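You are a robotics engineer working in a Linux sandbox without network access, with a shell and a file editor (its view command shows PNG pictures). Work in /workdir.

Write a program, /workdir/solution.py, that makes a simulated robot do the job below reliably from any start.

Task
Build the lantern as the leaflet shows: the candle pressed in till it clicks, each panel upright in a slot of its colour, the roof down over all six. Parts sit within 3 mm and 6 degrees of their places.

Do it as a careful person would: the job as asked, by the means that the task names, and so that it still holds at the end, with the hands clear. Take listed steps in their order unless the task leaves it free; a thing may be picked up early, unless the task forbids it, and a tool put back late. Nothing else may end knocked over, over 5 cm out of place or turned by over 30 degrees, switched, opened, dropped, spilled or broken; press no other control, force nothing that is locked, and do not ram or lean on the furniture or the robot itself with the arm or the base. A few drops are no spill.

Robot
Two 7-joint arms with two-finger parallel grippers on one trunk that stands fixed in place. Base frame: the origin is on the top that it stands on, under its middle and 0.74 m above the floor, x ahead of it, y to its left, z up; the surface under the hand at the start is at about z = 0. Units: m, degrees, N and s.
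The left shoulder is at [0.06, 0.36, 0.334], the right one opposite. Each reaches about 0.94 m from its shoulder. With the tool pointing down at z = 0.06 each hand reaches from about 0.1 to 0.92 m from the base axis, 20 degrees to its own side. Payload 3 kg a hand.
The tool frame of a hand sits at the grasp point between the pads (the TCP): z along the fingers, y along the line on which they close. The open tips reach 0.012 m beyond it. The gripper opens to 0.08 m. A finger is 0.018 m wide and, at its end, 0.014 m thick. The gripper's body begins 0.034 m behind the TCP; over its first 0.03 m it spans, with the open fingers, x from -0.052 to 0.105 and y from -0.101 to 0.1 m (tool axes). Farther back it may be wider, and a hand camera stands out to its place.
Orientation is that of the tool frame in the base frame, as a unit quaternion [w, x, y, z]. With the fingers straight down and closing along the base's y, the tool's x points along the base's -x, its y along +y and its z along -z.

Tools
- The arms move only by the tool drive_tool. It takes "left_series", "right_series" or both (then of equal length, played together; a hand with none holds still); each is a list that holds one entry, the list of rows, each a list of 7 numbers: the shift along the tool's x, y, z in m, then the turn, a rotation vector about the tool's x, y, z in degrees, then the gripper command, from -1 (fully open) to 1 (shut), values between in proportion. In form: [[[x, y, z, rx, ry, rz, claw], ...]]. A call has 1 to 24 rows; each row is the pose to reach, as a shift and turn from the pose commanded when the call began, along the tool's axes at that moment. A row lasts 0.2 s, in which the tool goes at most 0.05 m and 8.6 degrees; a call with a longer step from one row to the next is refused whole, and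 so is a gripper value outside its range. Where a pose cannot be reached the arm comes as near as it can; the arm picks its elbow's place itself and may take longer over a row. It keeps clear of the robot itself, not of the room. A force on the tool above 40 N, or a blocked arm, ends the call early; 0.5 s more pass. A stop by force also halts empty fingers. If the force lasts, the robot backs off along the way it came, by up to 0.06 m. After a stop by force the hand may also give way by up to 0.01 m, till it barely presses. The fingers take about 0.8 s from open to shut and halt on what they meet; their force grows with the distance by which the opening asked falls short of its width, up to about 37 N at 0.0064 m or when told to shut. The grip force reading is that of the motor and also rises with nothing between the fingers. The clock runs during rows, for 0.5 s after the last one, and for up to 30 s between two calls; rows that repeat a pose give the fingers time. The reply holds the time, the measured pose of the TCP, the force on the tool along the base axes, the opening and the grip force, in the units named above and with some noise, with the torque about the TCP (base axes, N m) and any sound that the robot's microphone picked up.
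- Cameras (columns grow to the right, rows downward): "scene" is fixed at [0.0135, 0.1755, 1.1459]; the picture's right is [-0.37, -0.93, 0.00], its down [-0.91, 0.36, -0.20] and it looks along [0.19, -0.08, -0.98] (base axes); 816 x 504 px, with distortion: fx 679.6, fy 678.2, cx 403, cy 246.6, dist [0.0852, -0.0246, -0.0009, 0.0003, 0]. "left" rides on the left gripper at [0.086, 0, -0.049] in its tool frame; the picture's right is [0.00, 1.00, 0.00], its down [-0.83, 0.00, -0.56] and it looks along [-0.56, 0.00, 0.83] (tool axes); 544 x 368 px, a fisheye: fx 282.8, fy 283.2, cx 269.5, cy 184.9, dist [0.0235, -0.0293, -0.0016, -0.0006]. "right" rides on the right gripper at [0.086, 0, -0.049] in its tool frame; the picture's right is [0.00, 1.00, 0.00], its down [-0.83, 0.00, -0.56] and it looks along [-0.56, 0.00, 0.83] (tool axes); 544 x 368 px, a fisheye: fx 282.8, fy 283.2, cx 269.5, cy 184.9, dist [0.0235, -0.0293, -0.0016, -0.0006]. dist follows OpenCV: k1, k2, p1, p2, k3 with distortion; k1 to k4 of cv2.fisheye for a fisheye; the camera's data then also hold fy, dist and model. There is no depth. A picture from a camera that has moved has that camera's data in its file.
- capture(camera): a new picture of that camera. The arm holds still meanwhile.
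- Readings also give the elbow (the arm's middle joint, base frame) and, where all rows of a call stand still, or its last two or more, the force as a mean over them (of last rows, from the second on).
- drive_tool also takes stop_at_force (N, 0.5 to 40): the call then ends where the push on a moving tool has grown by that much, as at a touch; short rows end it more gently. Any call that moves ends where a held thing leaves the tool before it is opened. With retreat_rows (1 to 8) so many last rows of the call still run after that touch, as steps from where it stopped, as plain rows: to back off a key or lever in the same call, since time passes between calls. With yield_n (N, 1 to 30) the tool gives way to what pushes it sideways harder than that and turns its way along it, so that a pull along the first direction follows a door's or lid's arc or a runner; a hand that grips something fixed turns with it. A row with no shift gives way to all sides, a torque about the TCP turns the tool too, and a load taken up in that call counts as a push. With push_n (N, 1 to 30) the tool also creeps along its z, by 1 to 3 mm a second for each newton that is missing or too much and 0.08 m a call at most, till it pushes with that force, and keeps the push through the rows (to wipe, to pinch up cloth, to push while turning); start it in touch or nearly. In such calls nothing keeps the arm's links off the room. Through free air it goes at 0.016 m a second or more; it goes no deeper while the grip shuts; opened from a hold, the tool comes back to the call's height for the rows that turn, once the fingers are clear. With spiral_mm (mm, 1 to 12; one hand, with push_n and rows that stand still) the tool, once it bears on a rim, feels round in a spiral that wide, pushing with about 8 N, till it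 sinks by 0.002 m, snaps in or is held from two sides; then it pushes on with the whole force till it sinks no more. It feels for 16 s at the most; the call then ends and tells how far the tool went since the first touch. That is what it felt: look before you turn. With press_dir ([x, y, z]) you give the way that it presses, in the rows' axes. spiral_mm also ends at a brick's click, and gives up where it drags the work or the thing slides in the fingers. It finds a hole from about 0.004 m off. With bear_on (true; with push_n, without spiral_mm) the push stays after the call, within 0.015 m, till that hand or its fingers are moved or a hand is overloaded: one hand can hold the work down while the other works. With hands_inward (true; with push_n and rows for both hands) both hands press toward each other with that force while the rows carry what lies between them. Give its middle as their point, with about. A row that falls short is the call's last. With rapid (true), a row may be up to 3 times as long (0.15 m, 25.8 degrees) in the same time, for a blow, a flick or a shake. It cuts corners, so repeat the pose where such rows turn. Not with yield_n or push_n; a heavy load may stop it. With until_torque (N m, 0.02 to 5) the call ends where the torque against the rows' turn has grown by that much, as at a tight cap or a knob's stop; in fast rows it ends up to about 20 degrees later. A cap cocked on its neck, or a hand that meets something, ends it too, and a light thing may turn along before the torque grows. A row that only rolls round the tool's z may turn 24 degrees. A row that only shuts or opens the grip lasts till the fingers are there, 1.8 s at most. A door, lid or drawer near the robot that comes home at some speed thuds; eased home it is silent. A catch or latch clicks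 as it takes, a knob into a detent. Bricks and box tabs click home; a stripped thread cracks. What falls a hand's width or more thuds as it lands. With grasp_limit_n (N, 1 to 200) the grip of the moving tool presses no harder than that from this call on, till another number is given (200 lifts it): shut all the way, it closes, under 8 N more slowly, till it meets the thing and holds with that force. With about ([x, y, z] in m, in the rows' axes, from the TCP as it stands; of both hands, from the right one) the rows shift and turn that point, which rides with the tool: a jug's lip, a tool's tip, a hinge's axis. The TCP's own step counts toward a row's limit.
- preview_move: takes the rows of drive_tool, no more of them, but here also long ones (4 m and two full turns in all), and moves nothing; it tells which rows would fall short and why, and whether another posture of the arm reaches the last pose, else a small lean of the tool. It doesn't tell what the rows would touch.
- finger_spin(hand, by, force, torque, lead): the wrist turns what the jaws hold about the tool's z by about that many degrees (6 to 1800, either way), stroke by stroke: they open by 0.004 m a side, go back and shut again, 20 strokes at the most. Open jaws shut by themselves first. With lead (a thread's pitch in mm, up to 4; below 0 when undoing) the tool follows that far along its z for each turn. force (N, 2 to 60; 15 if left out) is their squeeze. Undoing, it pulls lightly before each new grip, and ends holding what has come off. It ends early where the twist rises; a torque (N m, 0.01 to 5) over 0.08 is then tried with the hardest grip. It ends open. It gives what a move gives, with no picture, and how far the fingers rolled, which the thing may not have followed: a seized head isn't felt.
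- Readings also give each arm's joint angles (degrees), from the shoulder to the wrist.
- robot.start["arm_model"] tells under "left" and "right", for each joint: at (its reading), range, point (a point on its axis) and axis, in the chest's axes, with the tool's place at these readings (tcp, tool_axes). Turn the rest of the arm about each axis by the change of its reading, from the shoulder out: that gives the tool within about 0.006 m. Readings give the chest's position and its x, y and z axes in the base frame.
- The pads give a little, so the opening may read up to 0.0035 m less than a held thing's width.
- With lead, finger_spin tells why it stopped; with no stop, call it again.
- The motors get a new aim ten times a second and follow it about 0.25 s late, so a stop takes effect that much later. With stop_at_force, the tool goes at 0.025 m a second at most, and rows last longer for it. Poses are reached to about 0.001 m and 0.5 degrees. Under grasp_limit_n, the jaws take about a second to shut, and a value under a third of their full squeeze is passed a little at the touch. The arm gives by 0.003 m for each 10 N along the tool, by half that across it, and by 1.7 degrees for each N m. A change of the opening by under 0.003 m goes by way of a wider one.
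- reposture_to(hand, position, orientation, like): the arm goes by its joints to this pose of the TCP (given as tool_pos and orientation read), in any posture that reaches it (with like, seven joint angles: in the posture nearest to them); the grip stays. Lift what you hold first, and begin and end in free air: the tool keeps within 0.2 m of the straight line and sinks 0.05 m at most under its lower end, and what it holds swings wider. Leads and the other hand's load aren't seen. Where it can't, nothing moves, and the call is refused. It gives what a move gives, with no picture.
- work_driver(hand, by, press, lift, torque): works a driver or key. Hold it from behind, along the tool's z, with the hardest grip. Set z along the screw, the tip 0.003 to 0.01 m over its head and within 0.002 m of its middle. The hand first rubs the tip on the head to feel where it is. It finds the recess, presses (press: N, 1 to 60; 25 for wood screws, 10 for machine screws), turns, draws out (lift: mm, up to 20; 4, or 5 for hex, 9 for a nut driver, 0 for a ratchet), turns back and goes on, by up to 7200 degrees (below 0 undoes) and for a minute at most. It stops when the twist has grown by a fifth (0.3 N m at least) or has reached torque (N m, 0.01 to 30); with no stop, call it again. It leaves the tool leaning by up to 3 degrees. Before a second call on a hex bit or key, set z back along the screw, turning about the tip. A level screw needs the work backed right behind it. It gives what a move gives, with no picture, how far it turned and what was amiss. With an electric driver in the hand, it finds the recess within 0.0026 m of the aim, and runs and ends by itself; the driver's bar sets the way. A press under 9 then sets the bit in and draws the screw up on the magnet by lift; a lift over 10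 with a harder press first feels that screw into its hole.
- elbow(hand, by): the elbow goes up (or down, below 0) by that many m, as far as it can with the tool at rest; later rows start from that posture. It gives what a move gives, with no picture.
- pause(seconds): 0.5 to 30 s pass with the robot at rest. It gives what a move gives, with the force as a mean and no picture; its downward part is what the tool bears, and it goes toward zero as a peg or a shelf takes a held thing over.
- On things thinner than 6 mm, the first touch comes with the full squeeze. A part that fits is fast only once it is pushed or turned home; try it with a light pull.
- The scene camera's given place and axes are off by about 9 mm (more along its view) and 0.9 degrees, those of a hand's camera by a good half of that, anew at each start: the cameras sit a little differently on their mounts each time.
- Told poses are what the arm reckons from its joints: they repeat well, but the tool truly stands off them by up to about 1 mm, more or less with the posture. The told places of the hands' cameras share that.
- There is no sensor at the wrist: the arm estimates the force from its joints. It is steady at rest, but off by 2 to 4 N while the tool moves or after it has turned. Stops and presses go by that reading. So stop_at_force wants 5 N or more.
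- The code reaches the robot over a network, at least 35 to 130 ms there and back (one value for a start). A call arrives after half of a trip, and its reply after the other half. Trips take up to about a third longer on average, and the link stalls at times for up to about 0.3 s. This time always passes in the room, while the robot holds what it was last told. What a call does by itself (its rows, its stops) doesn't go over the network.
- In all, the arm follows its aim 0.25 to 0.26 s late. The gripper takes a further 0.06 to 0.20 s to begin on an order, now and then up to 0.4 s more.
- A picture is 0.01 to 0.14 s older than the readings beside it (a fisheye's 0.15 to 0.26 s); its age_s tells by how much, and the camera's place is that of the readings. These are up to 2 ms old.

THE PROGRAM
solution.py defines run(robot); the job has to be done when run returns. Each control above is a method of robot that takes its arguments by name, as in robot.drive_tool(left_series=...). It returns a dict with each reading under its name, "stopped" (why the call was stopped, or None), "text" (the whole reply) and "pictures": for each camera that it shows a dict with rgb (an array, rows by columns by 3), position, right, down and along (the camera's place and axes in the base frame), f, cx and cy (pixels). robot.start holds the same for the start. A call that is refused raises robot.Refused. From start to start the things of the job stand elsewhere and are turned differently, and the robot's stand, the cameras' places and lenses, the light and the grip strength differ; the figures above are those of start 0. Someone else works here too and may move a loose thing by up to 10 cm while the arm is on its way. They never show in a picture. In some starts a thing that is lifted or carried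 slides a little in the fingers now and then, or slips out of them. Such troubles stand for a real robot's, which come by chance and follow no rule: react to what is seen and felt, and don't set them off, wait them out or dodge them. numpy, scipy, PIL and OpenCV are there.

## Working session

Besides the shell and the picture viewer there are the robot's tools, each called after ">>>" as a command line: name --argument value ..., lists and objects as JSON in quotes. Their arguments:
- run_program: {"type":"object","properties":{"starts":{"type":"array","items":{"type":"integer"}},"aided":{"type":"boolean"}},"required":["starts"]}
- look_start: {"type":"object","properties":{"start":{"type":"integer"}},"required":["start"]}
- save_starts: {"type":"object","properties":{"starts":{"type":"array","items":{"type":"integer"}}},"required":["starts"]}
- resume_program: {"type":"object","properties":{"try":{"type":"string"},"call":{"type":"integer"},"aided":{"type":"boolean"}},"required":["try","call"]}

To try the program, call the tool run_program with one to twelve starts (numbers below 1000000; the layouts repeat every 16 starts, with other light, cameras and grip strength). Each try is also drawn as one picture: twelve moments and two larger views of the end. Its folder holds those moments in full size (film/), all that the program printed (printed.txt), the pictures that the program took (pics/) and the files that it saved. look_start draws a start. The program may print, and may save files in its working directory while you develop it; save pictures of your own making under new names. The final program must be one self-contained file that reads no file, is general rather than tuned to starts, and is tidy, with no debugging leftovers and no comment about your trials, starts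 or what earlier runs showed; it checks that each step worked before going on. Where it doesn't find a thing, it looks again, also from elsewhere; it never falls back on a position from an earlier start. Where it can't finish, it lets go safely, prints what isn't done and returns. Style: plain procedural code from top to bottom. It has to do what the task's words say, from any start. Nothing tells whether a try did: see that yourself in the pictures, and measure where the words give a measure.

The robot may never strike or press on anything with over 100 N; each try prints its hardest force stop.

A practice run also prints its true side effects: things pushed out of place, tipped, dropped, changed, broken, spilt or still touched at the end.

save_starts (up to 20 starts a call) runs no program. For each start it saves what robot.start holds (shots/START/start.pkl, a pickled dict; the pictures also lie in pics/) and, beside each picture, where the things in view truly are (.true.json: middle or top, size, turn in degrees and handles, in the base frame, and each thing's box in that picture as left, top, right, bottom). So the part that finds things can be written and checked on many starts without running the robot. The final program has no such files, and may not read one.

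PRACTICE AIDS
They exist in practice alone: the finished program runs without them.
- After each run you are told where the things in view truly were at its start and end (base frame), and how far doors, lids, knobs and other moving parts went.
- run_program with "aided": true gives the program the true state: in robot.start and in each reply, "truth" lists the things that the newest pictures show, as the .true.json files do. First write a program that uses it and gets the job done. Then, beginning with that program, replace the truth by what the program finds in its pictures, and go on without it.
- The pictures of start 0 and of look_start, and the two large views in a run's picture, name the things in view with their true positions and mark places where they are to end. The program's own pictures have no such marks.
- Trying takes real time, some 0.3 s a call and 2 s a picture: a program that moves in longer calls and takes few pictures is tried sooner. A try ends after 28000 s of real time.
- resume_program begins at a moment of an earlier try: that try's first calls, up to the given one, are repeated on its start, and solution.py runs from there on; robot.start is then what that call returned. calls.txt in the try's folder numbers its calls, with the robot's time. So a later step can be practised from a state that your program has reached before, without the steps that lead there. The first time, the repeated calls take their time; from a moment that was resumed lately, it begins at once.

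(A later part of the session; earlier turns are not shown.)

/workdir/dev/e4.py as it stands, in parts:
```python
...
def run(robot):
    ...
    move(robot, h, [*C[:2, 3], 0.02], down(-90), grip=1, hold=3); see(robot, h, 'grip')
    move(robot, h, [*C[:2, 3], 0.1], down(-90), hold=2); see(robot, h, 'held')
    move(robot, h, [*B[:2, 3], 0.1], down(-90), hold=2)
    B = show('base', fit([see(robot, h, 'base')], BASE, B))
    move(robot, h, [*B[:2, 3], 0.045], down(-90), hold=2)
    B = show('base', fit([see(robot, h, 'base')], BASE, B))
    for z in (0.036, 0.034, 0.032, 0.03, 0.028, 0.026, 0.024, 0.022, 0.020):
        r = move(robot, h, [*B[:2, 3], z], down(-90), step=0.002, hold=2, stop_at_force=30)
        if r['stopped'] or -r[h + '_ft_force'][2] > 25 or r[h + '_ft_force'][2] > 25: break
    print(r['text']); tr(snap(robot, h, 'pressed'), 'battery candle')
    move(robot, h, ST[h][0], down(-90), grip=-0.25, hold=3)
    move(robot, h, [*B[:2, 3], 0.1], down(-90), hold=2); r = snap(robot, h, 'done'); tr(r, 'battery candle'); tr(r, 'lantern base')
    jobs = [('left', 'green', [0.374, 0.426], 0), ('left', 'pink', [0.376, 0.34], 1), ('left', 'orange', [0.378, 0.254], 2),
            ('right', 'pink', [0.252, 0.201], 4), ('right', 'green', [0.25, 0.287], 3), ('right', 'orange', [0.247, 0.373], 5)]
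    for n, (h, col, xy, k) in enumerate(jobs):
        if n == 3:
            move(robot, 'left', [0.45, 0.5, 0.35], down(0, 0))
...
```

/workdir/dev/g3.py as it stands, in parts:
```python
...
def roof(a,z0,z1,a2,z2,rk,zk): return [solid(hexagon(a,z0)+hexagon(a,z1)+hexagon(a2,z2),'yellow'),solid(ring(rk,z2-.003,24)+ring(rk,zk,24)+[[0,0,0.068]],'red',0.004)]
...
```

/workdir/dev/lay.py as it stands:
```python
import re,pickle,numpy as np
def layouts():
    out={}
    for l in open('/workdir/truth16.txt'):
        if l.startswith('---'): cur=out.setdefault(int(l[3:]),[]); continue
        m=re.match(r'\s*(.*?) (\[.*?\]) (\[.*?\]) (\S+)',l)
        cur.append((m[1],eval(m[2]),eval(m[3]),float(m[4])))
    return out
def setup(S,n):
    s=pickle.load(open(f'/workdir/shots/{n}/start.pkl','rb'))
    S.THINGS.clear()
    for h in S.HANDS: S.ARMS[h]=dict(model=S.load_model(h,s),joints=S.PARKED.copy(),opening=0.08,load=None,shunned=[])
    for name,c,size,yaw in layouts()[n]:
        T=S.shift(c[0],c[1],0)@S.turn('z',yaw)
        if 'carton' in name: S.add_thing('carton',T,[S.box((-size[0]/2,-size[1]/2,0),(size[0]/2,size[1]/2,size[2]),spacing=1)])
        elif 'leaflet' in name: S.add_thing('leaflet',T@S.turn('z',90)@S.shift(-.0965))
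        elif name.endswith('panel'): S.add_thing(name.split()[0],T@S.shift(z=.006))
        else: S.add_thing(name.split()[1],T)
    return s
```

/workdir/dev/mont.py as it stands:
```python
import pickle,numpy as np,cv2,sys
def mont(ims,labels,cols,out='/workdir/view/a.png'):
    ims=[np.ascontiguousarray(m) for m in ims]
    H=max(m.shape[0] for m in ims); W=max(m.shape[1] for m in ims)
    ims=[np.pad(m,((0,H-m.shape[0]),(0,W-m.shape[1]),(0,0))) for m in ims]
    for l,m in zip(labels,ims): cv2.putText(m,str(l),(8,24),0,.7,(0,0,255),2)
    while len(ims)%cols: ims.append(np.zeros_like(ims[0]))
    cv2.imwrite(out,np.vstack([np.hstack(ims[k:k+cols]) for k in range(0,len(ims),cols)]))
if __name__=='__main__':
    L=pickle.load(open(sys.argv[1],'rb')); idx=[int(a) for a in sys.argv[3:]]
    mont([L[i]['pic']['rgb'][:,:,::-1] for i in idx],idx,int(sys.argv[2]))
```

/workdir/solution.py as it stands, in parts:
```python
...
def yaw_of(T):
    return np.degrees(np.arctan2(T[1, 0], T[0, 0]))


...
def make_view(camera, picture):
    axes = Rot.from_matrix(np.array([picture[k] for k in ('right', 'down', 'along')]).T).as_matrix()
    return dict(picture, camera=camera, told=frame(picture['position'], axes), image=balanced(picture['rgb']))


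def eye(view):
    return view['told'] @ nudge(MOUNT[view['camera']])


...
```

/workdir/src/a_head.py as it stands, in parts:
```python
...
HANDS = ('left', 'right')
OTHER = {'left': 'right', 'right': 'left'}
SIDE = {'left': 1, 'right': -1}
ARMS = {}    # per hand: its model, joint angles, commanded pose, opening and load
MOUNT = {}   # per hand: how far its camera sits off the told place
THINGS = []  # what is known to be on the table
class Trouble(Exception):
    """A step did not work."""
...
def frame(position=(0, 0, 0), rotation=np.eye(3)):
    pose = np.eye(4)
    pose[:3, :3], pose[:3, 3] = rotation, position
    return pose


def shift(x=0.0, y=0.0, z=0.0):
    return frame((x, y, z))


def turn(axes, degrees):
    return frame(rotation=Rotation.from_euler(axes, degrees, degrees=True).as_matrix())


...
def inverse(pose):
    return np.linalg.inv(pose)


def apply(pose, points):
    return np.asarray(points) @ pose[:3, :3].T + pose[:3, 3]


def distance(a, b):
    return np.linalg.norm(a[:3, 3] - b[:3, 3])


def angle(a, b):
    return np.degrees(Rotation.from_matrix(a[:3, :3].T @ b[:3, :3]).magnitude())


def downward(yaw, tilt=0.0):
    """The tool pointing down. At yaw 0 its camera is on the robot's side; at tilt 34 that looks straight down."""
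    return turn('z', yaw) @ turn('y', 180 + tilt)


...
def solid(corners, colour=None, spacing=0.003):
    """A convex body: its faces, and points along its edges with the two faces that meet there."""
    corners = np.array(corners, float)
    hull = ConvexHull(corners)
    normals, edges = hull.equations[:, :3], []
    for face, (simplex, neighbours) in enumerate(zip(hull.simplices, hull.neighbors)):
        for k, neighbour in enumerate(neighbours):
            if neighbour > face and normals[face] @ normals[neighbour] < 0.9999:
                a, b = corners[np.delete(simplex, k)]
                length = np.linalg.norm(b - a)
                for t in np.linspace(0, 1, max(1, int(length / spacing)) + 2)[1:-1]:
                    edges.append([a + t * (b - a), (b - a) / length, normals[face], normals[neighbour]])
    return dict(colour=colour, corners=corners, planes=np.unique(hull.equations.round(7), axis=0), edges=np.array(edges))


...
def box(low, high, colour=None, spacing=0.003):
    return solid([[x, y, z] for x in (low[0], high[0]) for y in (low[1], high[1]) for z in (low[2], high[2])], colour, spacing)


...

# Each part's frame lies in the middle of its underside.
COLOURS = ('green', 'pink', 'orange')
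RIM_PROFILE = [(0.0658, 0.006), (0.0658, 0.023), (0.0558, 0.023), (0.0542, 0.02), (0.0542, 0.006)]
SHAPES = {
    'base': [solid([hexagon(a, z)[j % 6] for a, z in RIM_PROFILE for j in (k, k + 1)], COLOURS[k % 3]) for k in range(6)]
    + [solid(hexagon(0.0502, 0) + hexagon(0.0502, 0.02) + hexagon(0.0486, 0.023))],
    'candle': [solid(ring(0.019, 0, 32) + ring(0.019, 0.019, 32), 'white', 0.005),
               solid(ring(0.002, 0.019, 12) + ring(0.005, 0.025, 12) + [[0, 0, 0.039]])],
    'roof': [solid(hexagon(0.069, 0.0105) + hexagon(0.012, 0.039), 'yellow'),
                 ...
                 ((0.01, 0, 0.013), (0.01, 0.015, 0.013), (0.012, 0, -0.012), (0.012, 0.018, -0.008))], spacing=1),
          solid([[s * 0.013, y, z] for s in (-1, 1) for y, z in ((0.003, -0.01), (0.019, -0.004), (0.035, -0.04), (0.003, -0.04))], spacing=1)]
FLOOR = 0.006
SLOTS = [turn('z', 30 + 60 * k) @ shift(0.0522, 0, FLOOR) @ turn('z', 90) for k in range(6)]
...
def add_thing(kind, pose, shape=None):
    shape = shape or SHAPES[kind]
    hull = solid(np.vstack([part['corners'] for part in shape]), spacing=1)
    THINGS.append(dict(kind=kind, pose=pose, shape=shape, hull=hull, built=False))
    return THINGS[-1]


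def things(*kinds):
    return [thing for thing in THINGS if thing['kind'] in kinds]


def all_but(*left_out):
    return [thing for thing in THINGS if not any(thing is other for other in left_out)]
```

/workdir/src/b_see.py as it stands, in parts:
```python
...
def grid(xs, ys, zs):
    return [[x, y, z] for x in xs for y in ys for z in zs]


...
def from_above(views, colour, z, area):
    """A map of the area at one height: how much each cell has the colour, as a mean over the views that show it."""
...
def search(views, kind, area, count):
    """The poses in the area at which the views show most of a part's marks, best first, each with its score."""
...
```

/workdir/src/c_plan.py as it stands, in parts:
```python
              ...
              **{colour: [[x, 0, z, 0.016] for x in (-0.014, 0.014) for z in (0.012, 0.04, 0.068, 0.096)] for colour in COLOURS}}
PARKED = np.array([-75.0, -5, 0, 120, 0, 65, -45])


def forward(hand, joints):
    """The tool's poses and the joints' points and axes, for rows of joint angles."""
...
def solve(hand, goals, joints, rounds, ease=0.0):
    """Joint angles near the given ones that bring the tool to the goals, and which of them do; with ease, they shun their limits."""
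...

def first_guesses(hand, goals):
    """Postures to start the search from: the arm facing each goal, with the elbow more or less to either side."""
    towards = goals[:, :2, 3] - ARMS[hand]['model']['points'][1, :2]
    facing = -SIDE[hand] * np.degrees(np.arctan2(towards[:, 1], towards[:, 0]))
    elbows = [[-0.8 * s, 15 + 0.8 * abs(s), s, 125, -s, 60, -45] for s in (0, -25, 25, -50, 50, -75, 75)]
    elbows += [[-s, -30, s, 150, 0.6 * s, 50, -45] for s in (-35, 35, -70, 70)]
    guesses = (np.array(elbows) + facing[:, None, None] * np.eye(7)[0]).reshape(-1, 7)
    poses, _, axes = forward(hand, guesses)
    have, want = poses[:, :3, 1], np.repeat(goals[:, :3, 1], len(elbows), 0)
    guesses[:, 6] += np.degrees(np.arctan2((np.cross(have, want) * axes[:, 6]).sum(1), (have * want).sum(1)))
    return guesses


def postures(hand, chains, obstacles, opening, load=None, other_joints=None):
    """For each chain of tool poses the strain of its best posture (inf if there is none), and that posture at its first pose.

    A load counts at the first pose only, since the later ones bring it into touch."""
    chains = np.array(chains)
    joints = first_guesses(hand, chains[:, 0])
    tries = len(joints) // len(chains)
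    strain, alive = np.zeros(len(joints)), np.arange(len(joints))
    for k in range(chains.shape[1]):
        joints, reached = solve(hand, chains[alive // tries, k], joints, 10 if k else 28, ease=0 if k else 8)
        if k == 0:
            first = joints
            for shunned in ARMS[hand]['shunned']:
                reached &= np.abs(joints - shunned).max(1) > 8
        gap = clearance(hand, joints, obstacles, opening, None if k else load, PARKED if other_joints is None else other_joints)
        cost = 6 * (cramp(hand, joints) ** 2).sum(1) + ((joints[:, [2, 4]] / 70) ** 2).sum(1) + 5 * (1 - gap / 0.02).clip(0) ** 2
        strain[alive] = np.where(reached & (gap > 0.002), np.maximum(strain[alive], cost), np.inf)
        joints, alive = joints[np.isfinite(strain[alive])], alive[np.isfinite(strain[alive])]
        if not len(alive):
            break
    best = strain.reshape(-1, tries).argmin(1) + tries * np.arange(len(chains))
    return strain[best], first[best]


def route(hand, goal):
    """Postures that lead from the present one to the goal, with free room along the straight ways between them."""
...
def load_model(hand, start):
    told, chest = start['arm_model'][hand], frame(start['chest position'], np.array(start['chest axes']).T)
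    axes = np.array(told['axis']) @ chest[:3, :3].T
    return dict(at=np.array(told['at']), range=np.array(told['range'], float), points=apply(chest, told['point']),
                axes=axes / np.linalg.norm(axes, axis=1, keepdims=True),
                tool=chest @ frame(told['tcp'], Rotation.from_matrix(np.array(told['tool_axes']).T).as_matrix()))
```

View /workdir/view/a.png

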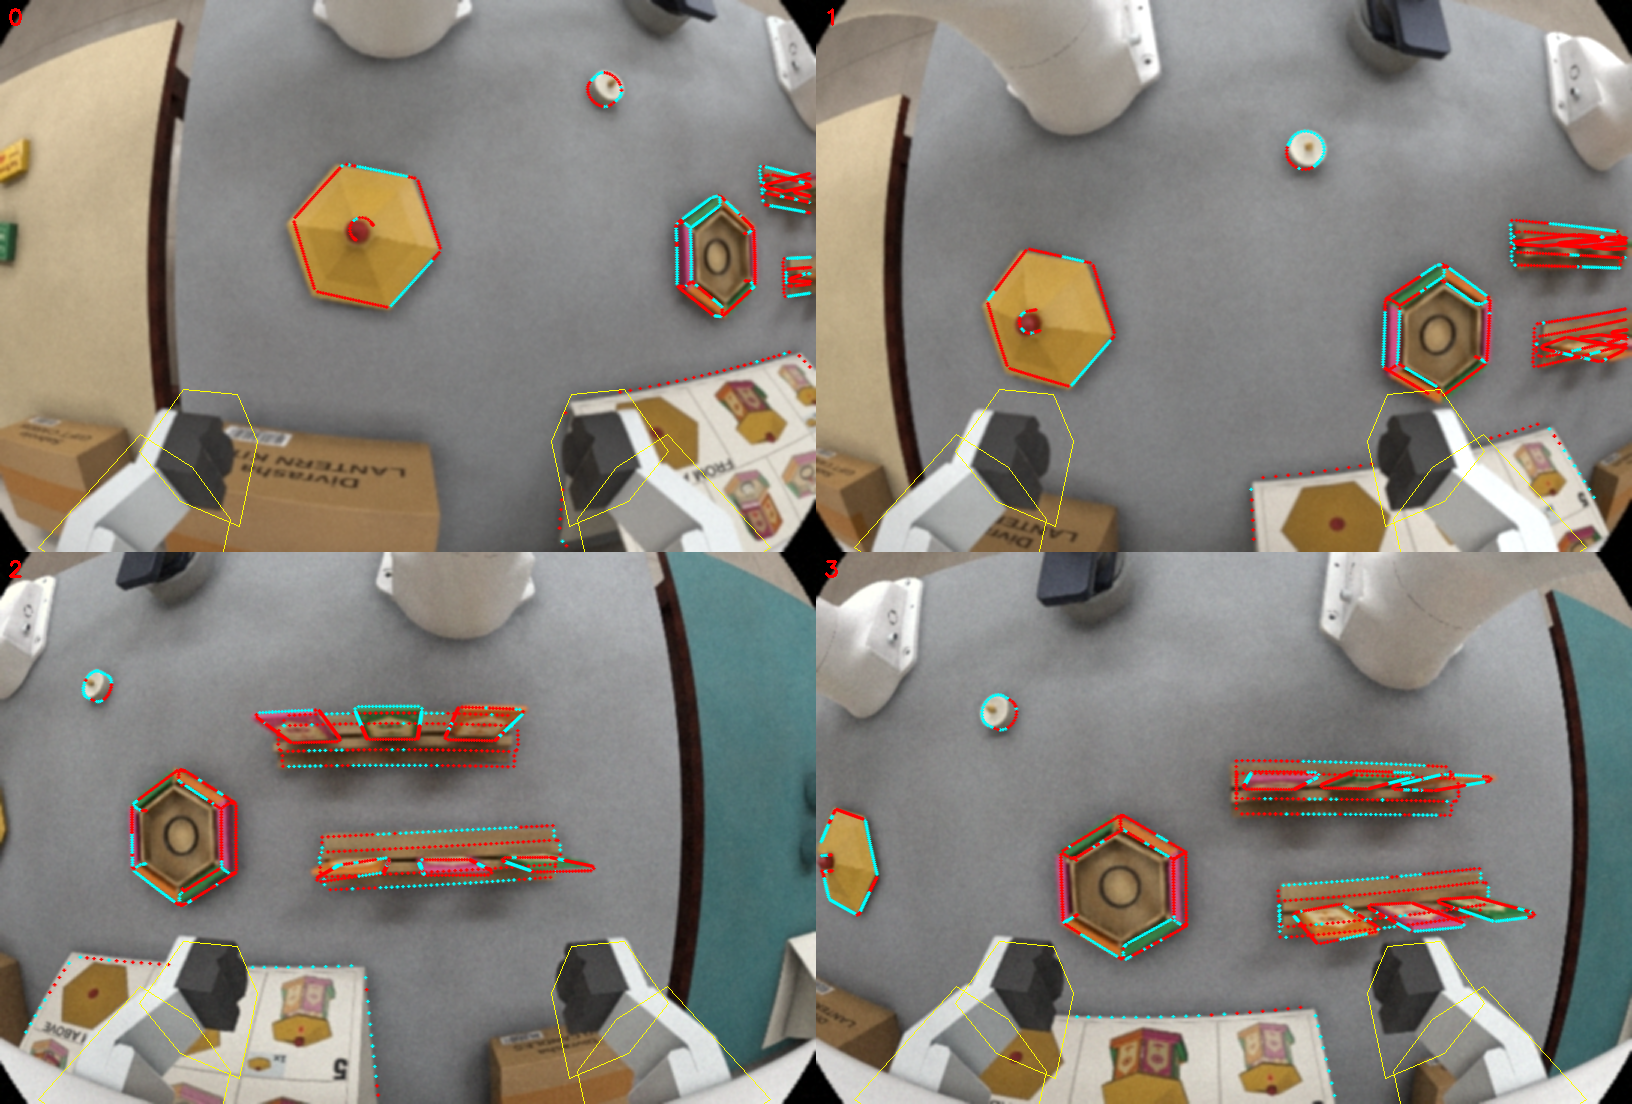

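```bash
cd /workdir/src && python - <<'EOF'
s=open('a_head.py').read()
s=s.replace("((0.003, -0.01), (0.019, -0.004), (0.035, -0.04), (0.003, -0.04))","((0.003, -0.01), (0.021, -0.001), (0.046, -0.032), (0.003, -0.04))")
s=s.replace("max(1, int(length / spacing)) + 2","max(3 if colour else 1, int(length / spacing)) + 2") if False else s
s=s.replace("for t in np.linspace(0, 1, max(1, int(length / spacing)) + 2)[1:-1]:","for t in np.linspace(0, 1, max(3 if colour in COLOURS else 1, int(length / spacing)) + 2)[1:-1]:")
s=s.replace("# Each part's frame lies in the middle of its underside.\nCOLOURS = ('green', 'pink', 'orange')\n","# Each part's frame lies in the middle of its underside. A panel goes by the name of its colour.\n")
s=s.replace("SIDE = {'left': 1, 'right': -1}\n","SIDE = {'left': 1, 'right': -1}\nCOLOURS = ('green', 'pink', 'orange')\n")
s=s.replace("hull=hull, built=False))","hull=hull, seat=None))")
s=s.replace("def downward(","""def yaw_of(pose):
    return np.degrees(np.arctan2(pose[1, 0], pose[0, 0]))


def downward(""")
open('a_head.py','w').write(s)
s=open('c_plan.py').read()
s=s.replace("PARKED = np.array([-75.0, -5, 0, 120, 0, 65, -45])\n","")
s=s.replace("def first_guesses(",'''def parked(hand, busy):
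    """Joint angles that swing an idle arm outward, its shoulder turned so as to leave most room at the busy point."""
    x, y = busy[:2] - ARMS[hand]['model']['points'][1, :2]
    facing = 25 * round(np.degrees(np.arctan2(-SIDE[hand] * y, x)) / 25) if np.hypot(x, y) < 0.36 else 0
    facing = np.clip(facing, -25, 50)
    return np.array([facing, -25, -75 - facing, 135, 0, 65, -45], float)


def first_guesses(''')
s=s.replace("""    chains = np.array(chains)
    joints = first_guesses""","""    chains = np.array(chains)
    other_joints = parked(OTHER[hand], chains[0, -1, :3, 3]) if other_joints is None else other_joints
    joints = first_guesses""")
s=s.replace("None if k else load, PARKED if other_joints is None else other_joints)","None if k else load, other_joints)")
s=s.replace("""    best = strain.reshape(-1, tries).argmin(1)""","""    strain += np.abs(first - ARMS[hand]['joints']).sum(1) / 600
    best = strain.reshape(-1, tries).argmin(1)""")
open('c_plan.py','w').write(s)
EOF
cat > d_move.py <<'EOF'

# ---------------------------------------------------------------- moving

def take_readings(reply):
    for hand, arm in ARMS.items():
        w, x, y, z = reply[hand + '_orientation']
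        arm.update(pose=frame(reply[hand + '_tool_pos'], Rotation.from_quat([x, y, z, w]).as_matrix()),
                   joints=np.array(reply[hand + '_joint angles']), opening=reply[hand + '_opening'])


def command(robot, hand, goal, control, **arguments):
    """Makes one call that moves a hand to a goal. Returns its reply, which also tells whether the hand arrived."""
    arm = ARMS[hand]
    try:
        reply = control(**arguments)
    except robot.Refused as refusal:
        raise Trouble('the %s arm refused to move: %s' % (hand, refusal))
    take_readings(reply)
    arrived = not reply['stopped'] and distance(arm['pose'], goal) < 0.004 and angle(arm['pose'], goal) < 2.5
    arm['aim'] = goal if arrived else arm['pose']
    load = arm['load']
    if load:
        load['pose'] = arm['pose'] @ load['in_hand']
        if arm['opening'] < HANDLING[load['kind']]['width'] / 2:
            arm['load'] = None
            raise Trouble('%s slipped out of the fingers' % name_of(load['kind']))
    return dict(reply, arrived=arrived)


def drive(robot, hand, goal, step, rest=1, **options):
    """Moves a hand straight from its commanded pose towards a goal, at most step m a row."""
    arm = ARMS[hand]
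    relative = inverse(arm['aim']) @ goal
    whole = np.r_[relative[:3, 3], Rotation.from_matrix(relative[:3, :3]).as_rotvec(degrees=True)]
    count = min(int(max(distance(arm['aim'], goal) / step, angle(arm['aim'], goal) / 7)) + 1, 24 - rest)
    rows = [[*(whole * min(k / count, 1)).tolist(), arm['claw']] for k in range(1, count + rest + 1)]
    return command(robot, hand, goal, robot.drive_tool, **{hand + '_series': [rows]}, **options)


def glide(robot, hand, goal, step=0.035, **options):
    reply = drive(robot, hand, goal, step, **options)
    if not reply['arrived']:
        raise Trouble('the %s hand did not get through (%s)' % (hand, reply['stopped'] or 'out of reach'))


def set_fingers(robot, hand, opening):
    arm = ARMS[hand]
    if arm['claw'] != 1 - opening / 0.04:
        arm['claw'] = 1 - opening / 0.04
        drive(robot, hand, arm['aim'], 1, rest=0)


def travel(robot, hand, joints):
    """Takes an arm to a posture, by a free way and in legs that are short enough to be followed closely."""
    arm = ARMS[hand]
    for node in route(hand, joints):
        legs = int(np.abs((node - arm['joints']) / [60, 60, 60, 60, 100, 100, 180]).max()) + 1
        for stop in np.linspace(arm['joints'], node, legs + 1)[1:]:
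            pose = forward(hand, stop)[0][0]
            x, y, z, w = Rotation.from_matrix(pose[:3, :3]).as_quat()
            reply = command(robot, hand, pose, robot.reposture_to, hand_=hand, position=pose[:3, 3].tolist(), orientation=[w, x, y, z],
                            like=stop.tolist())
            if not reply['arrived']:
                raise Trouble('the %s arm was stopped on its way (%s)' % (hand, reply['stopped']))


def park(robot, hand, busy):
    joints = parked(hand, busy)
    if np.abs(ARMS[hand]['joints'] - joints).max() > 12:
        travel(robot, hand, joints)


def reach(robot, hand, chains, obstacles, extra_strain=0.0):
    """Parks the other arm and takes this one to the start of the chain of poses that it follows best. Returns which that is."""
    arm = ARMS[hand]
    park(robot, OTHER[hand], chains[0][-1][:3, 3])
    for _ in range(4):
        strain, joints = postures(hand, chains, obstacles, arm['opening'], arm['load'])
        best, load = np.argmin(strain + extra_strain), arm['load']
        if not np.isfinite(strain[best]):
            break
        try:
            travel(robot, hand, joints[best])
            arm['chosen'] = joints[best]
            return best
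        except Trouble as trouble:
            if arm['load'] is not load:
                raise
            print(trouble)
            arm['shunned'].append(joints[best])
    raise Trouble('the %s hand cannot get where it is needed' % hand)


def look(robot, hand):
    arm = ARMS[hand]
    return make_view(hand, robot.capture(camera=hand)['pictures'][hand], arm['pose'], arm['opening'])

EOF
python - <<'EOF'
s=open('/workdir/src/d_move.py').read()
s=s.replace("def command(robot, hand, goal, control, **arguments):","def command(robot, hand, goal, control, arguments):")
s=s.replace("robot.drive_tool, **{hand + '_series': [rows]}, **options)","robot.drive_tool, {hand + '_series': [rows], **options})")
s=s.replace("""robot.reposture_to, hand_=hand, position=pose[:3, 3].tolist(), orientation=[w, x, y, z],
                            like=stop.tolist())""","""robot.reposture_to,
                            dict(hand=hand, position=pose[:3, 3].tolist(), orientation=[w, x, y, z], like=stop.tolist()))""")
s=s.replace("x, y, z, w = Rotation.from_matrix(pose[:3, :3]).as_quat()","x, y, z, w = Rotation.from_matrix(pose[:3, :3]).as_quat().tolist()")
open('/workdir/src/d_move.py','w').write(s)
EOF
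cat > e_find.py <<'EOF'

# ---------------------------------------------------------------- finding the things

CAMERA = shift(0.086, 0, -0.049) @ turn('y', -34.2)
# Where the survey's tool goes, as x, y and tilt for the left hand; the right one mirrors it.
SURVEYS = [[(0.47, 0.42, 40), (0.49, 0.1, 45), (0.25, 0.07, 15)], [(0.42, 0.5, 30), (0.4, 0.18, 40), (0.3, -0.04, 25)]]
# How many there are of each kind, and the least score at which one counts as found.
WANTED = {'leaflet': (1, 0.35), 'base': (1, 0.45), 'roof': (1, 0.55), 'holder': (2, 0.45), 'candle': (1, 0.4),
          **{colour: (2, 0.35) for colour in COLOURS}}
LEANING = np.array([0.01, 0.01, 2e-4, 0.02, 0.005, 0.15])


def name_of(kind):
    return 'the %s panel' % kind if kind in COLOURS else 'the ' + kind


def unknown_ground(height):
    """Stands in for what has not been found yet."""
    return add_thing('unknown', np.eye(4), [box((0, -0.7, -1), (0.72, 0.62, height), spacing=9)])


def overview(robot, round_number):
    views = []
    for hand in HANDS:
        set_fingers(robot, hand, 0.08)
        for x, y, tilt in SURVEYS[round_number % len(SURVEYS)]:
            turns = [0, 25, -25, 50, -50, 90, -90]
            chains = [[shift(x, SIDE[hand] * y, 0.36) @ downward(yaw, tilt)] for yaw in turns]
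            reach(robot, hand, chains, THINGS, np.abs(turns) / 15)
            views.append(look(robot, hand))
    return views


def gap_to(thing, points):
    """How far outside a thing's hull the nearest of the points lies."""
    planes = thing['hull']['planes'] @ inverse(thing['pose'])
    return (np.asarray(points) @ planes[:, :3].T + planes[:, 3]).max(-1).min()


def freedom_of(kind):
    return LEANING if kind in COLOURS else ON_TABLE


def move_thing(thing, pose):
    """Notes a thing's new pose. What is built into the base goes with it."""
    thing['pose'] = pose
    if thing['kind'] == 'base':
        for part in THINGS:
            if part['seat'] is not None:
                part['pose'] = pose @ part['seat']


def find_cartons(views):
    """Notes whatever large brown things stand about, as blocks to keep clear of."""
    brown = (from_above(views, 'wood', 0.008, TABLE) > 0.5).astype(np.uint8)
    brown = cv2.morphologyEx(cv2.morphologyEx(brown, cv2.MORPH_CLOSE, np.ones((9, 9))), cv2.MORPH_OPEN, np.ones((36, 36)))
    for contour in cv2.findContours(brown, cv2.RETR_EXTERNAL, cv2.CHAIN_APPROX_SIMPLE)[0]:
        corners = cv2.boxPoints(cv2.minAreaRect(contour))[:, ::-1] * CELL + TABLE[::2]
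        if all(gap_to(thing, [[*corners.mean(0), 0.01]]) > 0.02 for thing in things('base', 'roof', 'holder')):
            add_thing('carton', np.eye(4), [solid([[x, y, z] for x, y in corners for z in (0, 0.16)], spacing=9)])


def find_things(views):
    """Finds everything anew that is not built in yet. Returns the kinds that are missing."""
    former = things('base')
    THINGS[:] = [thing for thing in THINGS if thing['seat'] is not None]
    missing = []
    for kind, (count, least) in WANTED.items():
        for pose, score in search(views, kind, TABLE, 8):
            in_the_way = things('leaflet', kind) if kind in COLOURS + ('candle',) else things('leaflet', 'base', kind)
            clear = all(gap_to(thing, apply(pose, grid((-0.01, 0.01), [0], [0.012]))) > 0.015 for thing in in_the_way)
            if score > least and clear and len(things(kind)) < count and pose[0, 3] > 0.03:
                if kind == 'base' and former and angle(pose, former[0]['pose']) > 90:
                    pose = pose @ turn('z', 180)
                move_thing(add_thing(kind, pose), pose @ shift(z=FLOOR * (kind in COLOURS)))
        missing += [kind] * (count - len(things(kind)))
    find_cartons(views)
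    return missing


def refine(views):
    for thing in things('base', 'roof', 'candle', 'holder', *COLOURS):
        if thing['seat'] is None:
            others = [other for other in all_but(thing) if other['kind'] != 'carton']
            move_thing(thing, fit(views, thing['shape'], thing['pose'], others, freedom_of(thing['kind']))[0])


def aimed_at(point, span, yaw, tilt):
    """The tool pose at which the camera looks at a point from that far off."""
    return frame(point) @ downward(yaw, tilt) @ turn('y', -34.2) @ shift(z=-span) @ inverse(CAMERA)


def calibrate(robot, hand, far_views):
    """Measures how a hand's camera sits on its mount, from pictures of the base taken from several sides."""
    base = things('base')[0]
    views, used = [], []
    for span, tilts in ((0.24, (15, 30)), (0.17, (0, 15, -15)), (0.2, (0, 15, 30, -15))):
        options = [(yaw, tilt) for yaw in range(0, 360, 30) for tilt in tilts]
        nearness = [sum(6 * max(0, 1 - angle(turn('z', yaw), turn('z', other)) / 110) for other in used) for yaw, _ in options]
        chains = [[aimed_at(apply(base['pose'], [0, 0, 0.02]), span, *option)] for option in options]
        used.append(options[reach(robot, hand, chains, THINGS, np.array(nearness))][0])
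        views.append(look(robot, hand))
    views += [view for view in far_views if view['hand'] == hand]
    pose, shares = fit(views, base['shape'], base['pose'], all_but(base), reaches=(20, 14, 10, 7, 5, 3, 2, 2), calibrate=hand)
    if shares[:3].min() < 0.5:
        MOUNT[hand] = np.zeros(6)
        raise Trouble('the base did not look as expected')
    move_thing(base, pose)


def survey(robot, first_round):
    """Looks over the table, if need be again from elsewhere, till every part is found."""
    views = []
    for round_number in (first_round, first_round + 1):
        ground = unknown_ground(0.27)
        try:
            views += overview(robot, round_number)
        finally:
            THINGS[:] = all_but(ground)
        missing = find_things(views)
        if not missing:
            break
    if 'base' in missing or 'leaflet' in missing:
        raise Trouble('the base or the leaflet is not to be seen')
    for hand in HANDS[::-1]:
        if not MOUNT[hand].any():
            calibrate(robot, hand, views)
    refine(views)


def locate(view, thing):
    """Measures a thing's pose from close by. It must be about where it was last seen."""
    pose, shares = fit([view], thing['shape'], thing['pose'], all_but(thing), freedom_of(thing['kind']), reaches=(14, 9, 5, 3, 2, 2))
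    if shares[0] < 0.45:
        raise Trouble('%s is not where it was' % name_of(thing['kind']))
    move_thing(thing, pose)

EOF
cat > f_job.py <<'EOF'

# ---------------------------------------------------------------- building

# Per part: its width in the fingers, their opening, the height and tilts of the grip, the step between the grip's turns,
# the turn after which the part looks the same, and how far to the side the hand looks from when taking and when placing it.
HANDLING = {
    'candle': dict(width=0.038, opening=0.056, height=0.021, tilts=(0, 15, -15, 28, -28), step=20, symmetry=20, aside=(0, 0)),
    'roof': dict(width=0.022, opening=0.046, height=0.053, tilts=(0, 15, -15, 28, -28, 40), step=20, symmetry=60, aside=(0, 0.19)),
    **{colour: dict(width=0.0035, opening=0.024, height=0.107, tilts=(0, 12, -12, 24, -24), step=180, symmetry=180, aside=(0.028, 0.028))
       for colour in COLOURS}}
SEATS = {'candle': shift(z=FLOOR), 'roof': shift(z=0.111)}
CARRY_HEIGHT = 0.145
IN_HAND = np.array([0.004, 0.001, 0.002, 0.01, 0.04, 0.01])


def level(thing):
    """A thing's pose without its lean, and at the same place where it is gripped."""
    height = HANDLING[thing['kind']]['height']
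    return frame(apply(thing['pose'], [0, 0, height])) @ turn('z', yaw_of(thing['pose'])) @ shift(z=-height)


def way_to(pose, grip, aside):
    """The tool's way to a part at this pose: high up and to the side, lower down to look, right over it, at it."""
    tool = pose @ grip
    x, y = aside * tool[:2, 1]
    return [shift(x, y, max(0.045, CARRY_HEIGHT - pose[2, 3])) @ tool, shift(x, y, 0.045) @ tool, shift(z=0.03) @ tool, tool]


def outward(pose, grip):
    """The sides along the grip's y from which a place in the base can be approached."""
    across = (pose @ grip)[:2, 1] @ (pose[:2, 3] - things('base')[0]['pose'][:2, 3])
    return (np.sign(across),) * 2 if abs(across) > 0.02 else (1, -1)


def grips_for(kind):
    handling = HANDLING[kind]
    options = [(yaw, tilt) for tilt in handling['tilts'] for yaw in range(0, 360, handling['step'])]
    return [shift(z=handling['height'] + abs(tilt) / 20000) @ downward(yaw, tilt) for yaw, tilt in options], np.abs(options)[:, 1] / 25


def taking_strain(hand, thing):
    handling, (grips, _) = HANDLING[thing['kind']], grips_for(thing['kind'])
    sides = (1, -1) if handling['aside'][0] else (0,)
    chains = [way_to(level(thing), grip, side * handling['aside'][0]) for grip in grips for side in sides]
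    return postures(hand, chains, all_but(thing), handling['opening'])[0].reshape(len(grips), -1).min(1)


def placing_strain(hand, kind, seat, obstacles):
    """Per grip, the least strain with which a part that is held so goes into its seat, turned whichever way fits."""
    handling, (grips, awkwardness) = HANDLING[kind], grips_for(kind)
    pose = things('base')[0]['pose'] @ seat
    chains = [way_to(pose, grip, side * handling['aside'][1]) for grip in grips for side in outward(pose, grip)]
    strain = postures(hand, chains, obstacles, handling['width'] + 0.01)[0]
    strain = strain.reshape(len(handling['tilts']), 360 // handling['symmetry'], -1, 2)
    return np.broadcast_to(strain.min((1, 3))[:, None], strain.shape[:3]).ravel() + awkwardness


def plan(thing, seat):
    """The least strain with which one hand takes a thing to a seat, that hand, and the strain that each grip brings at the seat."""
    options = []
    for hand in HANDS:
        placing = placing_strain(hand, thing['kind'], seat, all_but(thing, *things('base')))
        options.append(((taking_strain(hand, thing) + placing).min(), hand, placing))
    return min(options, key=lambda option: option[0])


def take(robot, hand, thing, placing):
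    arm, handling, (grips, _) = ARMS[hand], HANDLING[thing['kind']], grips_for(thing['kind'])
    options = [(k, side * handling['aside'][0]) for k in np.flatnonzero(np.isfinite(placing)) for side in (1, -1)]
    set_fingers(robot, hand, handling['opening'])
    chains = [way_to(level(thing), grips[k], aside) for k, aside in options]
    k, aside = options[reach(robot, hand, chains, all_but(thing), placing[[k for k, _ in options]])]
    glide(robot, hand, way_to(level(thing), grips[k], aside)[1], rest=2)
    locate(look(robot, hand), thing)
    high, _, over, at = way_to(level(thing), grips[k], aside)
    glide(robot, hand, over)
    glide(robot, hand, at, 0.005, stop_at_force=8)
    look(robot, hand)
    set_fingers(robot, hand, 0)
    if abs(arm['opening'] - handling['width'] + 0.001) > 0.003 or arm['opening'] < 0.0015:
        set_fingers(robot, hand, handling['opening'])
        raise Trouble('the fingers missed %s' % name_of(thing['kind']))
    arm['load'], thing['in_hand'] = thing, inverse(grips[k])
    glide(robot, hand, over, 0.01, rest=0)
    glide(robot, hand, high)


def measure_load(view, hand):
    arm = ARMS[hand]
    thing = arm['load']
    pose, shares = fit([view], thing['shape'], arm['pose'] @ thing['in_hand'], all_but(thing), IN_HAND, arm['pose'], (14, 9, 5, 3, 2, 2))
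    if shares[0] < 0.3:
        raise Trouble('%s is not to be made out in the fingers' % name_of(thing['kind']))
    thing['pose'], thing['in_hand'] = pose, inverse(arm['pose']) @ pose


def press_home(robot, hand, tool):
    """Lowers the load till it bears on something. Returns whether that was its seat."""
    arm = ARMS[hand]
    kind = arm['load']['kind']
    glide(robot, hand, shift(z=0.021 if kind in COLOURS else 0.012) @ tool, rest=2)
    reply = drive(robot, hand, shift(z=-0.006) @ tool, 0.003, stop_at_force=15 if kind == 'candle' else 7)
    if kind == 'candle':
        return 'snap' in reply['text'] or 'click' in reply['text']
    return reply['stopped'] is not None and arm['pose'][2, 3] - tool[2, 3] < (0.006 if kind in COLOURS else 0.003)


def place(robot, hand, thing, seat):
    arm, handling, base = ARMS[hand], HANDLING[thing['kind']], things('base')[0]
    seats = [seat @ turn('z', yaw) for yaw in range(0, 360, handling['symmetry'])]
    options = [(seat, side * handling['aside'][1]) for seat in seats for side in outward(base['pose'] @ seat, inverse(thing['in_hand']))]
    way = lambda seat, aside: way_to(base['pose'] @ seat, inverse(thing['in_hand']), aside)
    seat, aside = options[reach(robot, hand, [way(*option) for option in options], all_but(thing, base))]
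    for _ in range(4):
        glide(robot, hand, way(seat, aside)[1], rest=2)
        view = look(robot, hand)
        measure_load(view, hand)
        locate(view, base)
        _, beside, over, at = way(seat, aside)
        glide(robot, hand, over, 0.02, rest=0)
        if press_home(robot, hand, at):
            break
        glide(robot, hand, over, 0.015)
    else:
        raise Trouble('%s does not go into its place' % name_of(thing['kind']))
    arm['load'], thing['seat'] = None, seat
    move_thing(base, base['pose'])
    set_fingers(robot, hand, handling['width'] + 0.012)
    glide(robot, hand, over, 0.015, rest=0)
    glide(robot, hand, beside, rest=2)
    view = look(robot, hand)
    locate(view, base)
    pose, shares = fit([view], thing['shape'], thing['pose'], all_but(thing), np.array([0.003] * 3 + [0.03] * 3))
    print('PLACED', thing['kind'], (inverse(thing['pose']) @ pose)[:3, 3].round(4), round(angle(pose, thing['pose']), 1), shares.round(2))
    glide(robot, hand, shift(z=max(0, 0.17 - beside[2, 3])) @ beside, rest=0)


def loose(kind):
    return [thing for thing in things(kind) if thing['seat'] is None]


def taken(seat):
    return any(thing['seat'] is not None and distance(thing['seat'], seat) < 0.01 for thing in THINGS)


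def build(robot):
    """Does the leaflet's steps that are still open: the candle, three panels side by side, the other three, the roof."""
    for kind, seat in [('candle', SEATS['candle'])] + [(COLOURS[k % 3], SLOTS[k]) for k in (5, 4, 3, 2, 1, 0)] + [('roof', SEATS['roof'])]:
        if taken(seat):
            continue
        parts = loose(kind)
        if not parts:
            raise Trouble('%s is not to be found' % name_of(kind))
        plans = [plan(part, seat) for part in parts]
        later = [plan(part, turn('z', 180) @ seat)[0] for part in parts[::-1]] if len(parts) == 2 else [0]
        best = np.argmin([min(now[0], 100) + min(then, 50) for now, then in zip(plans, later)])
        strain, hand, placing = plans[best]
        print('PLAN', kind, parts[best]['pose'][:2, 3].round(3), hand, round(strain, 1))
        if not np.isfinite(strain):
            raise Trouble('neither hand can take %s to its place' % name_of(kind))
        take(robot, hand, parts[best], placing)
        place(robot, hand, parts[best], seat)


def rise(robot):
    for hand, arm in ARMS.items():
        if arm['pose'][2, 3] < 0.33:
            drive(robot, hand, shift(z=0.35 - arm['pose'][2, 3]) @ arm['aim'], 0.04)


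def run(robot):
    THINGS.clear()
    for hand in HANDS:
        ARMS[hand] = dict(model=load_model(hand, robot.start), claw=-1.0, load=None, shunned=[])
        MOUNT[hand] = np.zeros(6)
    take_readings(robot.start)
    for arm in ARMS.values():
        arm['aim'] = arm['pose']
    for attempt in range(3):
        try:
            rise(robot)
            survey(robot, attempt)
            build(robot)
            break
        except Trouble as trouble:
            print(trouble)
            if any(arm['load'] for arm in ARMS.values()):
                break
    rise(robot)
EOF
cd /workdir/dev && cat > wrap.py <<'EOF'


# ======== development wrapper: logging and a wall-clock guard
import time as _time, pickle as _pickle
_LOG = []
_T0 = [0, 0]
class _Spy:
    def __init__(self, robot):
        self._r = robot; self.start = robot.start; self.Refused = robot.Refused
    def __getattr__(self, name):
        f = getattr(self._r, name)
        def call(**k):
            if _time.time() - _T0[0] > _LIMIT or _T0[1] > 900:
                raise SystemExit('guard')
            _T0[1] += 1
            try:
                r = f(**k)
            except self._r.Refused as e:
                _LOG.append(dict(n=_T0[1], name=name, args=k, refused=str(e))); _T0[1] -= 0
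                raise
            odd = [l for l in r['text'].split('\n') if not l.startswith(('left_', 'right_', 'chest', 'clock', 'left joints allow', 'right joints allow', 'taken'))]
            e = dict(n=_T0[1], name=name, args=k, reply={a: b for a, b in r.items() if a != 'pictures'}, odd=odd, wall=_time.time() - _T0[0])
            if name == 'capture':
                e.update(arms={h: dict(a, load=a['load'] and dict(kind=a['load']['kind'], in_hand=a['load']['in_hand'])) for h, a in ARMS.items()},
                         mount=dict(MOUNT), things=[dict(kind=t['kind'], pose=t['pose'], seat=t['seat'], corners=t['hull']['corners']) for t in THINGS],
                         jpg=cv2.imencode('.png', r['pictures'][k['camera']]['rgb'])[1], pic={a: b for a, b in r['pictures'][k['camera']].items() if a != 'rgb'})
            _LOG.append(e)
            return r
        return call
_fit = fit
def fit(views, shape, pose, *a, **k):
    out = _fit(views, shape, pose, *a, **k)
    _LOG.append(dict(n=_T0[1], name='fit', kind=[n for n, s in SHAPES.items() if s is shape], before=pose, pose=out[0], shares=out[1], held=len(a) > 2))
    return out
_print = print
def print(*a):
    _LOG.append(dict(n=_T0[1], name='print', text=' '.join(map(str, a))))
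    if not str(a[0]).startswith(('PLA', '.')): _print('[%d]' % _T0[1], str(' '.join(map(str, a)))[:200])
_run = run
def run(robot):
    _T0[:] = _time.time(), 0; _LOG.clear()
    try:
        _run(_Spy(robot))
    except SystemExit:
        _print('GUARD')
    finally:
        _pickle.dump(dict(log=_LOG, start={a: b for a, b in robot.start.items() if a != 'pictures'}), open('log.pkl', 'wb'))
        _print('calls', _T0[1], 'wall %.0f' % (_time.time() - _T0[0]), 'began', _time.strftime('%H:%M:%S', _time.gmtime(_T0[0])), 'built', sum(t['seat'] is not None for t in THINGS))
EOF
cat > mk.sh <<'EOF'
#!/bin/bash
# usage: mk.sh [final | limit seconds [extra file]]
cat /workdir/src/[a-z]_*.py > /workdir/solution.py
if [ "$1" != final ]; then [ -n "$2" ] && cat $2 >> /workdir/solution.py; echo "_LIMIT = ${1:-900}" >> /workdir/solution.py; cat /workdir/dev/wrap.py >> /workdir/solution.py; fi
python -m py_compile /workdir/solution.py && wc -l /workdir/solution.py
EOF
chmod +x mk.sh; ./mk.sh 800
```

```text
1022 /workdir/solution.py
```

```bash
cd /workdir/dev && cat > mock.py <<'EOF'
from lib import *; from lay import *
import time,copy
from scipy.spatial.transform import Rotation as R
class Refused(Exception): pass
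class Mock:
    Refused=Refused
    def __init__(s,S,n,mod=None):
        s.S=S; s.start=setup(S,n)
        if mod: mod(S)
        s.world=[dict(t) for t in S.THINGS]; s.q={h:np.array(s.start[h+'_joint angles']) for h in S.HANDS}; s.open={h:.08 for h in S.HANDS}
        s.calls=0; s.pics=0; s.clock=0; s.mingap=1; s.held={h:None for h in S.HANDS}
    def reply(s,stopped=None,text=''):
        r=dict(stopped=stopped,text=text); s.calls+=1
        for h in s.S.HANDS:
            T=s.S.forward(h,s.q[h])[0][0]; x,y,z,w=R.from_matrix(T[:3,:3]).as_quat()
            r.update({h+'_tool_pos':T[:3,3],h+'_orientation':[w,x,y,z],h+'_joint angles':s.q[h],h+'_opening':s.open[h],h+'_ft_force':[0,0,0]})
            if s.held[h]: s.held[h][0]['pose']=T@s.held[h][1]
        return r
    def capture(s,camera): s.pics+=1; return dict(pictures={camera:None})
    def reposture_to(s,hand,position,orientation,like):
        s.clock+=.9+np.abs(np.array(like)-s.q[hand]).max()/35; s.q[hand]=np.array(like); return s.reply()
    def drive_tool(s,left_series=None,right_series=None,stop_at_force=None,**k):
        S=s.S; h='left' if left_series else 'right'; rows=(left_series or right_series)[0]; assert 1<=len(rows)<=24
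        T0=S.forward(h,s.q[h])[0][0]; prev=np.zeros(6); s.clock+=.5+.2*len(rows)
        for row in rows:
            d=np.array(row[:6])-prev; prev=np.array(row[:6]); assert np.linalg.norm(d[:3])<=.05 and np.linalg.norm(d[3:])<=8.6,(d,)
            G=T0@S.frame(row[:3],R.from_rotvec(row[3:6],degrees=True).as_matrix())
            if s.held[h] and stop_at_force:
                t=s.held[h][0]; z=(G@s.held[h][1])[2,3]; B=[w for w in s.world if w['kind']=='base'][0]
                floor=.111 if t['kind']=='roof' else .006
                if t['kind']!='roof' and t['kind']=='candle' or t['kind']=='roof':
                    if np.linalg.norm((G@s.held[h][1])[:2,3]-B['pose'][:2,3])>.02: floor=0
                if z<floor:
                    s.q[h]=S.solve(h,S.shift(z=floor-z)@G,s.q[h][None],15)[0][0]; return s.reply('force','heard: snap')
            q,ok=S.solve(h,G,s.q[h][None],15); s.q[h]=q[0]
            if not ok[0]: return s.reply()
            want=.04*(1-row[6])
            if want<1e-6 and not s.held[h]:
                c=[w for w in s.world if w['kind'] in S.HANDLING and np.linalg.norm(S.apply(w['pose'],[0,0,S.HANDLING[w['kind']]['height']])-G[:3,3])<.006]
                if c: s.held[h]=(c[0],S.inverse(G)@c[0]['pose'])
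            if s.held[h] and want<S.HANDLING[s.held[h][0]['kind']]['width']: s.open[h]=S.HANDLING[s.held[h][0]['kind']]['width']-.0005
            else: s.open[h]=want; s.held[h]=None
        return s.reply()
def trial(S,n,mod=None,quiet=False):
    m=Mock(S,n,mod); out=[]
    S.print=lambda *a: out.append(' '.join(map(str,a)))
    S.make_view=lambda hand,*a: dict(hand=hand)
    def find(views):
        S.THINGS[:]=[t for t in S.THINGS if t['seat'] is not None]
        for w in m.world:
            if not any(t['kind']==w['kind'] and S.distance(t['pose'],w['pose'])<.005 for t in S.THINGS): S.THINGS.append(dict(w))
        return []
    S.find_things=find
    def fit(views,shape,pose,*a,calibrate=None,**k):
        if calibrate: S.MOUNT[calibrate]=np.ones(6)*1e-9
        return pose,np.ones(len(views))
    S.fit=fit; t=time.time(); S.run(m)
    built=sum(t['seat'] is not None for t in S.THINGS)
    if not quiet: print(n,'built',built,'calls',m.calls,'pics',m.pics,'clock %.0f cpu %.0f'%(m.clock,time.time()-t),' '.join(o.split()[-2][0]+o.split()[-1] for o in out if o.startswith('PLAN')),[o for o in out if not o.startswith('PLA')],flush=True)
    return built,out
if __name__=='__main__':
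    S=build()
    for n in map(int,sys.argv[1:]): trial(S,n)
EOF
export OMP_NUM_THREADS=1 OPENBLAS_NUM_THREADS=1; (timeout 500 python mock.py 0 1 2 3 4 5 6 7 > /tmp/o1 2>&1 & timeout 500 python mock.py 8 9 10 11 12 13 14 15 > /tmp/o2 2>&1; wait); cat /tmp/o1 /tmp/o2
```

```text
Traceback (most recent call last):
  File "/workdir/dev/mock.py", line 63, in <module>
    for n in map(int,sys.argv[1:]): trial(S,n)
                                    ~~~~~^^^^^
  File "/workdir/dev/mock.py", line 45, in trial
    m=Mock(S,n,mod); out=[]
  File "/workdir/dev/mock.py", line 8, in __init__
    s.S=S; s.start=setup(S,n)
                   ~~~~~^^^^^
  File "/workdir/dev/lay.py", line 12, in setup
    for h in S.HANDS: S.ARMS[h]=dict(model=S.load_model(h,s),joints=S.PARKED.copy(),opening=0.08,load=None,shunned=[])
                                                                    ^^^^^^^^
AttributeError: module 'S' has no attribute 'PARKED'
Traceback (most recent call last):
  File "/workdir/dev/mock.py", line 63, in <module>
    for n in map(int,sys.argv[1:]): trial(S,n)
                                    ~~~~~^^^^^
  File "/workdir/dev/mock.py", line 45, in trial
    m=Mock(S,n,mod); out=[]
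  File "/workdir/dev/mock.py", line 8, in __init__
    s.S=S; s.start=setup(S,n)
                   ~~~~~^^^^^
  File "/workdir/dev/lay.py", line 12, in setup
    for h in S.HANDS: S.ARMS[h]=dict(model=S.load_model(h,s),joints=S.PARKED.copy(),opening=0.08,load=None,shunned=[])
                                                                    ^^^^^^^^
AttributeError: module 'S' has no attribute 'PARKED'
```

```bash
cd /workdir/dev && sed -i "s/joints=S.PARKED.copy()/joints=np.array(s[h+'_joint angles'])/" lay.py; export OMP_NUM_THREADS=1 OPENBLAS_NUM_THREADS=1; (timeout 500 python mock.py 0 1 2 3 4 5 6 7 > /tmp/o1 2>&1 & timeout 500 python mock.py 8 9 10 11 12 13 14 15 > /tmp/o2 2>&1; wait); cat /tmp/o1 /tmp/o2
```

```text
0 built 8 calls 180 pics 44 clock 283 cpu 22 l1.2 r0.8 r0.3 r0.6 r3.9 r1.0 l3.3 l0.9 []
1 built 1 calls 60 pics 18 clock 118 cpu 8 r2.0 r1.6 ['there is no free way for the left arm']
2 built 8 calls 188 pics 44 clock 298 cpu 20 l0.4 l0.4 r1.2 r0.5 r1.0 r0.4 r1.2 l1.1 []
3 built 8 calls 186 pics 44 clock 294 cpu 22 r1.3 r0.9 l0.9 l0.5 l0.5 l0.4 r0.8 r2.6 []
4 built 8 calls 191 pics 44 clock 309 cpu 22 r1.1 r1.5 r7.6 r2.3 r0.6 r0.4 r0.4 l1.5 []
5 built 4 calls 116 pics 30 clock 195 cpu 14 l2.2 l0.5 l0.8 l0.5 r2.4 ['there is no free way for the left arm']
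6 built 8 calls 183 pics 44 clock 292 cpu 24 l0.5 l0.4 l0.4 r0.7 r0.5 r0.6 l1.1 r1.3 []
7 built 8 calls 193 pics 44 clock 309 cpu 20 l1.3 r2.0 l1.3 l1.2 l0.9 l0.7 r2.8 r1.7 []
8 built 1 calls 77 pics 28 clock 146 cpu 11 l0.7 linf linf linf ['neither hand can take the orange panel to its place', 'neither hand can take the orange panel to its place', 'neither hand can take the orange panel to its place']
9 built 5 calls 163 pics 44 clock 280 cpu 15 l0.6 r7.0 l1.1 l2.5 l0.5 linf linf linf ['neither hand can take the pink panel to its place', 'neither hand can take the pink panel to its place', 'neither hand can take the pink panel to its place']
10 built 7 calls 183 pics 42 clock 301 cpu 20 r1.4 l1.1 r1.5 r0.7 r2.8 r1.6 l3.6 l3.0 ['there is no free way for the right arm']
11 built 8 calls 192 pics 44 clock 304 cpu 20 l1.7 r0.8 r0.4 r1.4 l0.7 l0.6 r0.9 l1.9 []
12 built 8 calls 191 pics 44 clock 310 cpu 19 l0.2 l0.5 l0.4 l0.6 r3.2 l0.8 l1.4 r2.6 []
13 built 8 calls 185 pics 44 clock 292 cpu 19 l0.9 r0.8 r0.5 r1.3 l0.9 l0.5 l0.4 l2.0 []
14 built 8 calls 193 pics 44 clock 314 cpu 19 l0.3 l0.3 l1.8 r2.3 r1.3 l0.7 l0.4 l1.8 []
15 built 8 calls 188 pics 44 clock 292 cpu 20 l0.9 l0.3 l2.0 l2.0 l2.3 l1.1 l3.3 r2.5 []
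```

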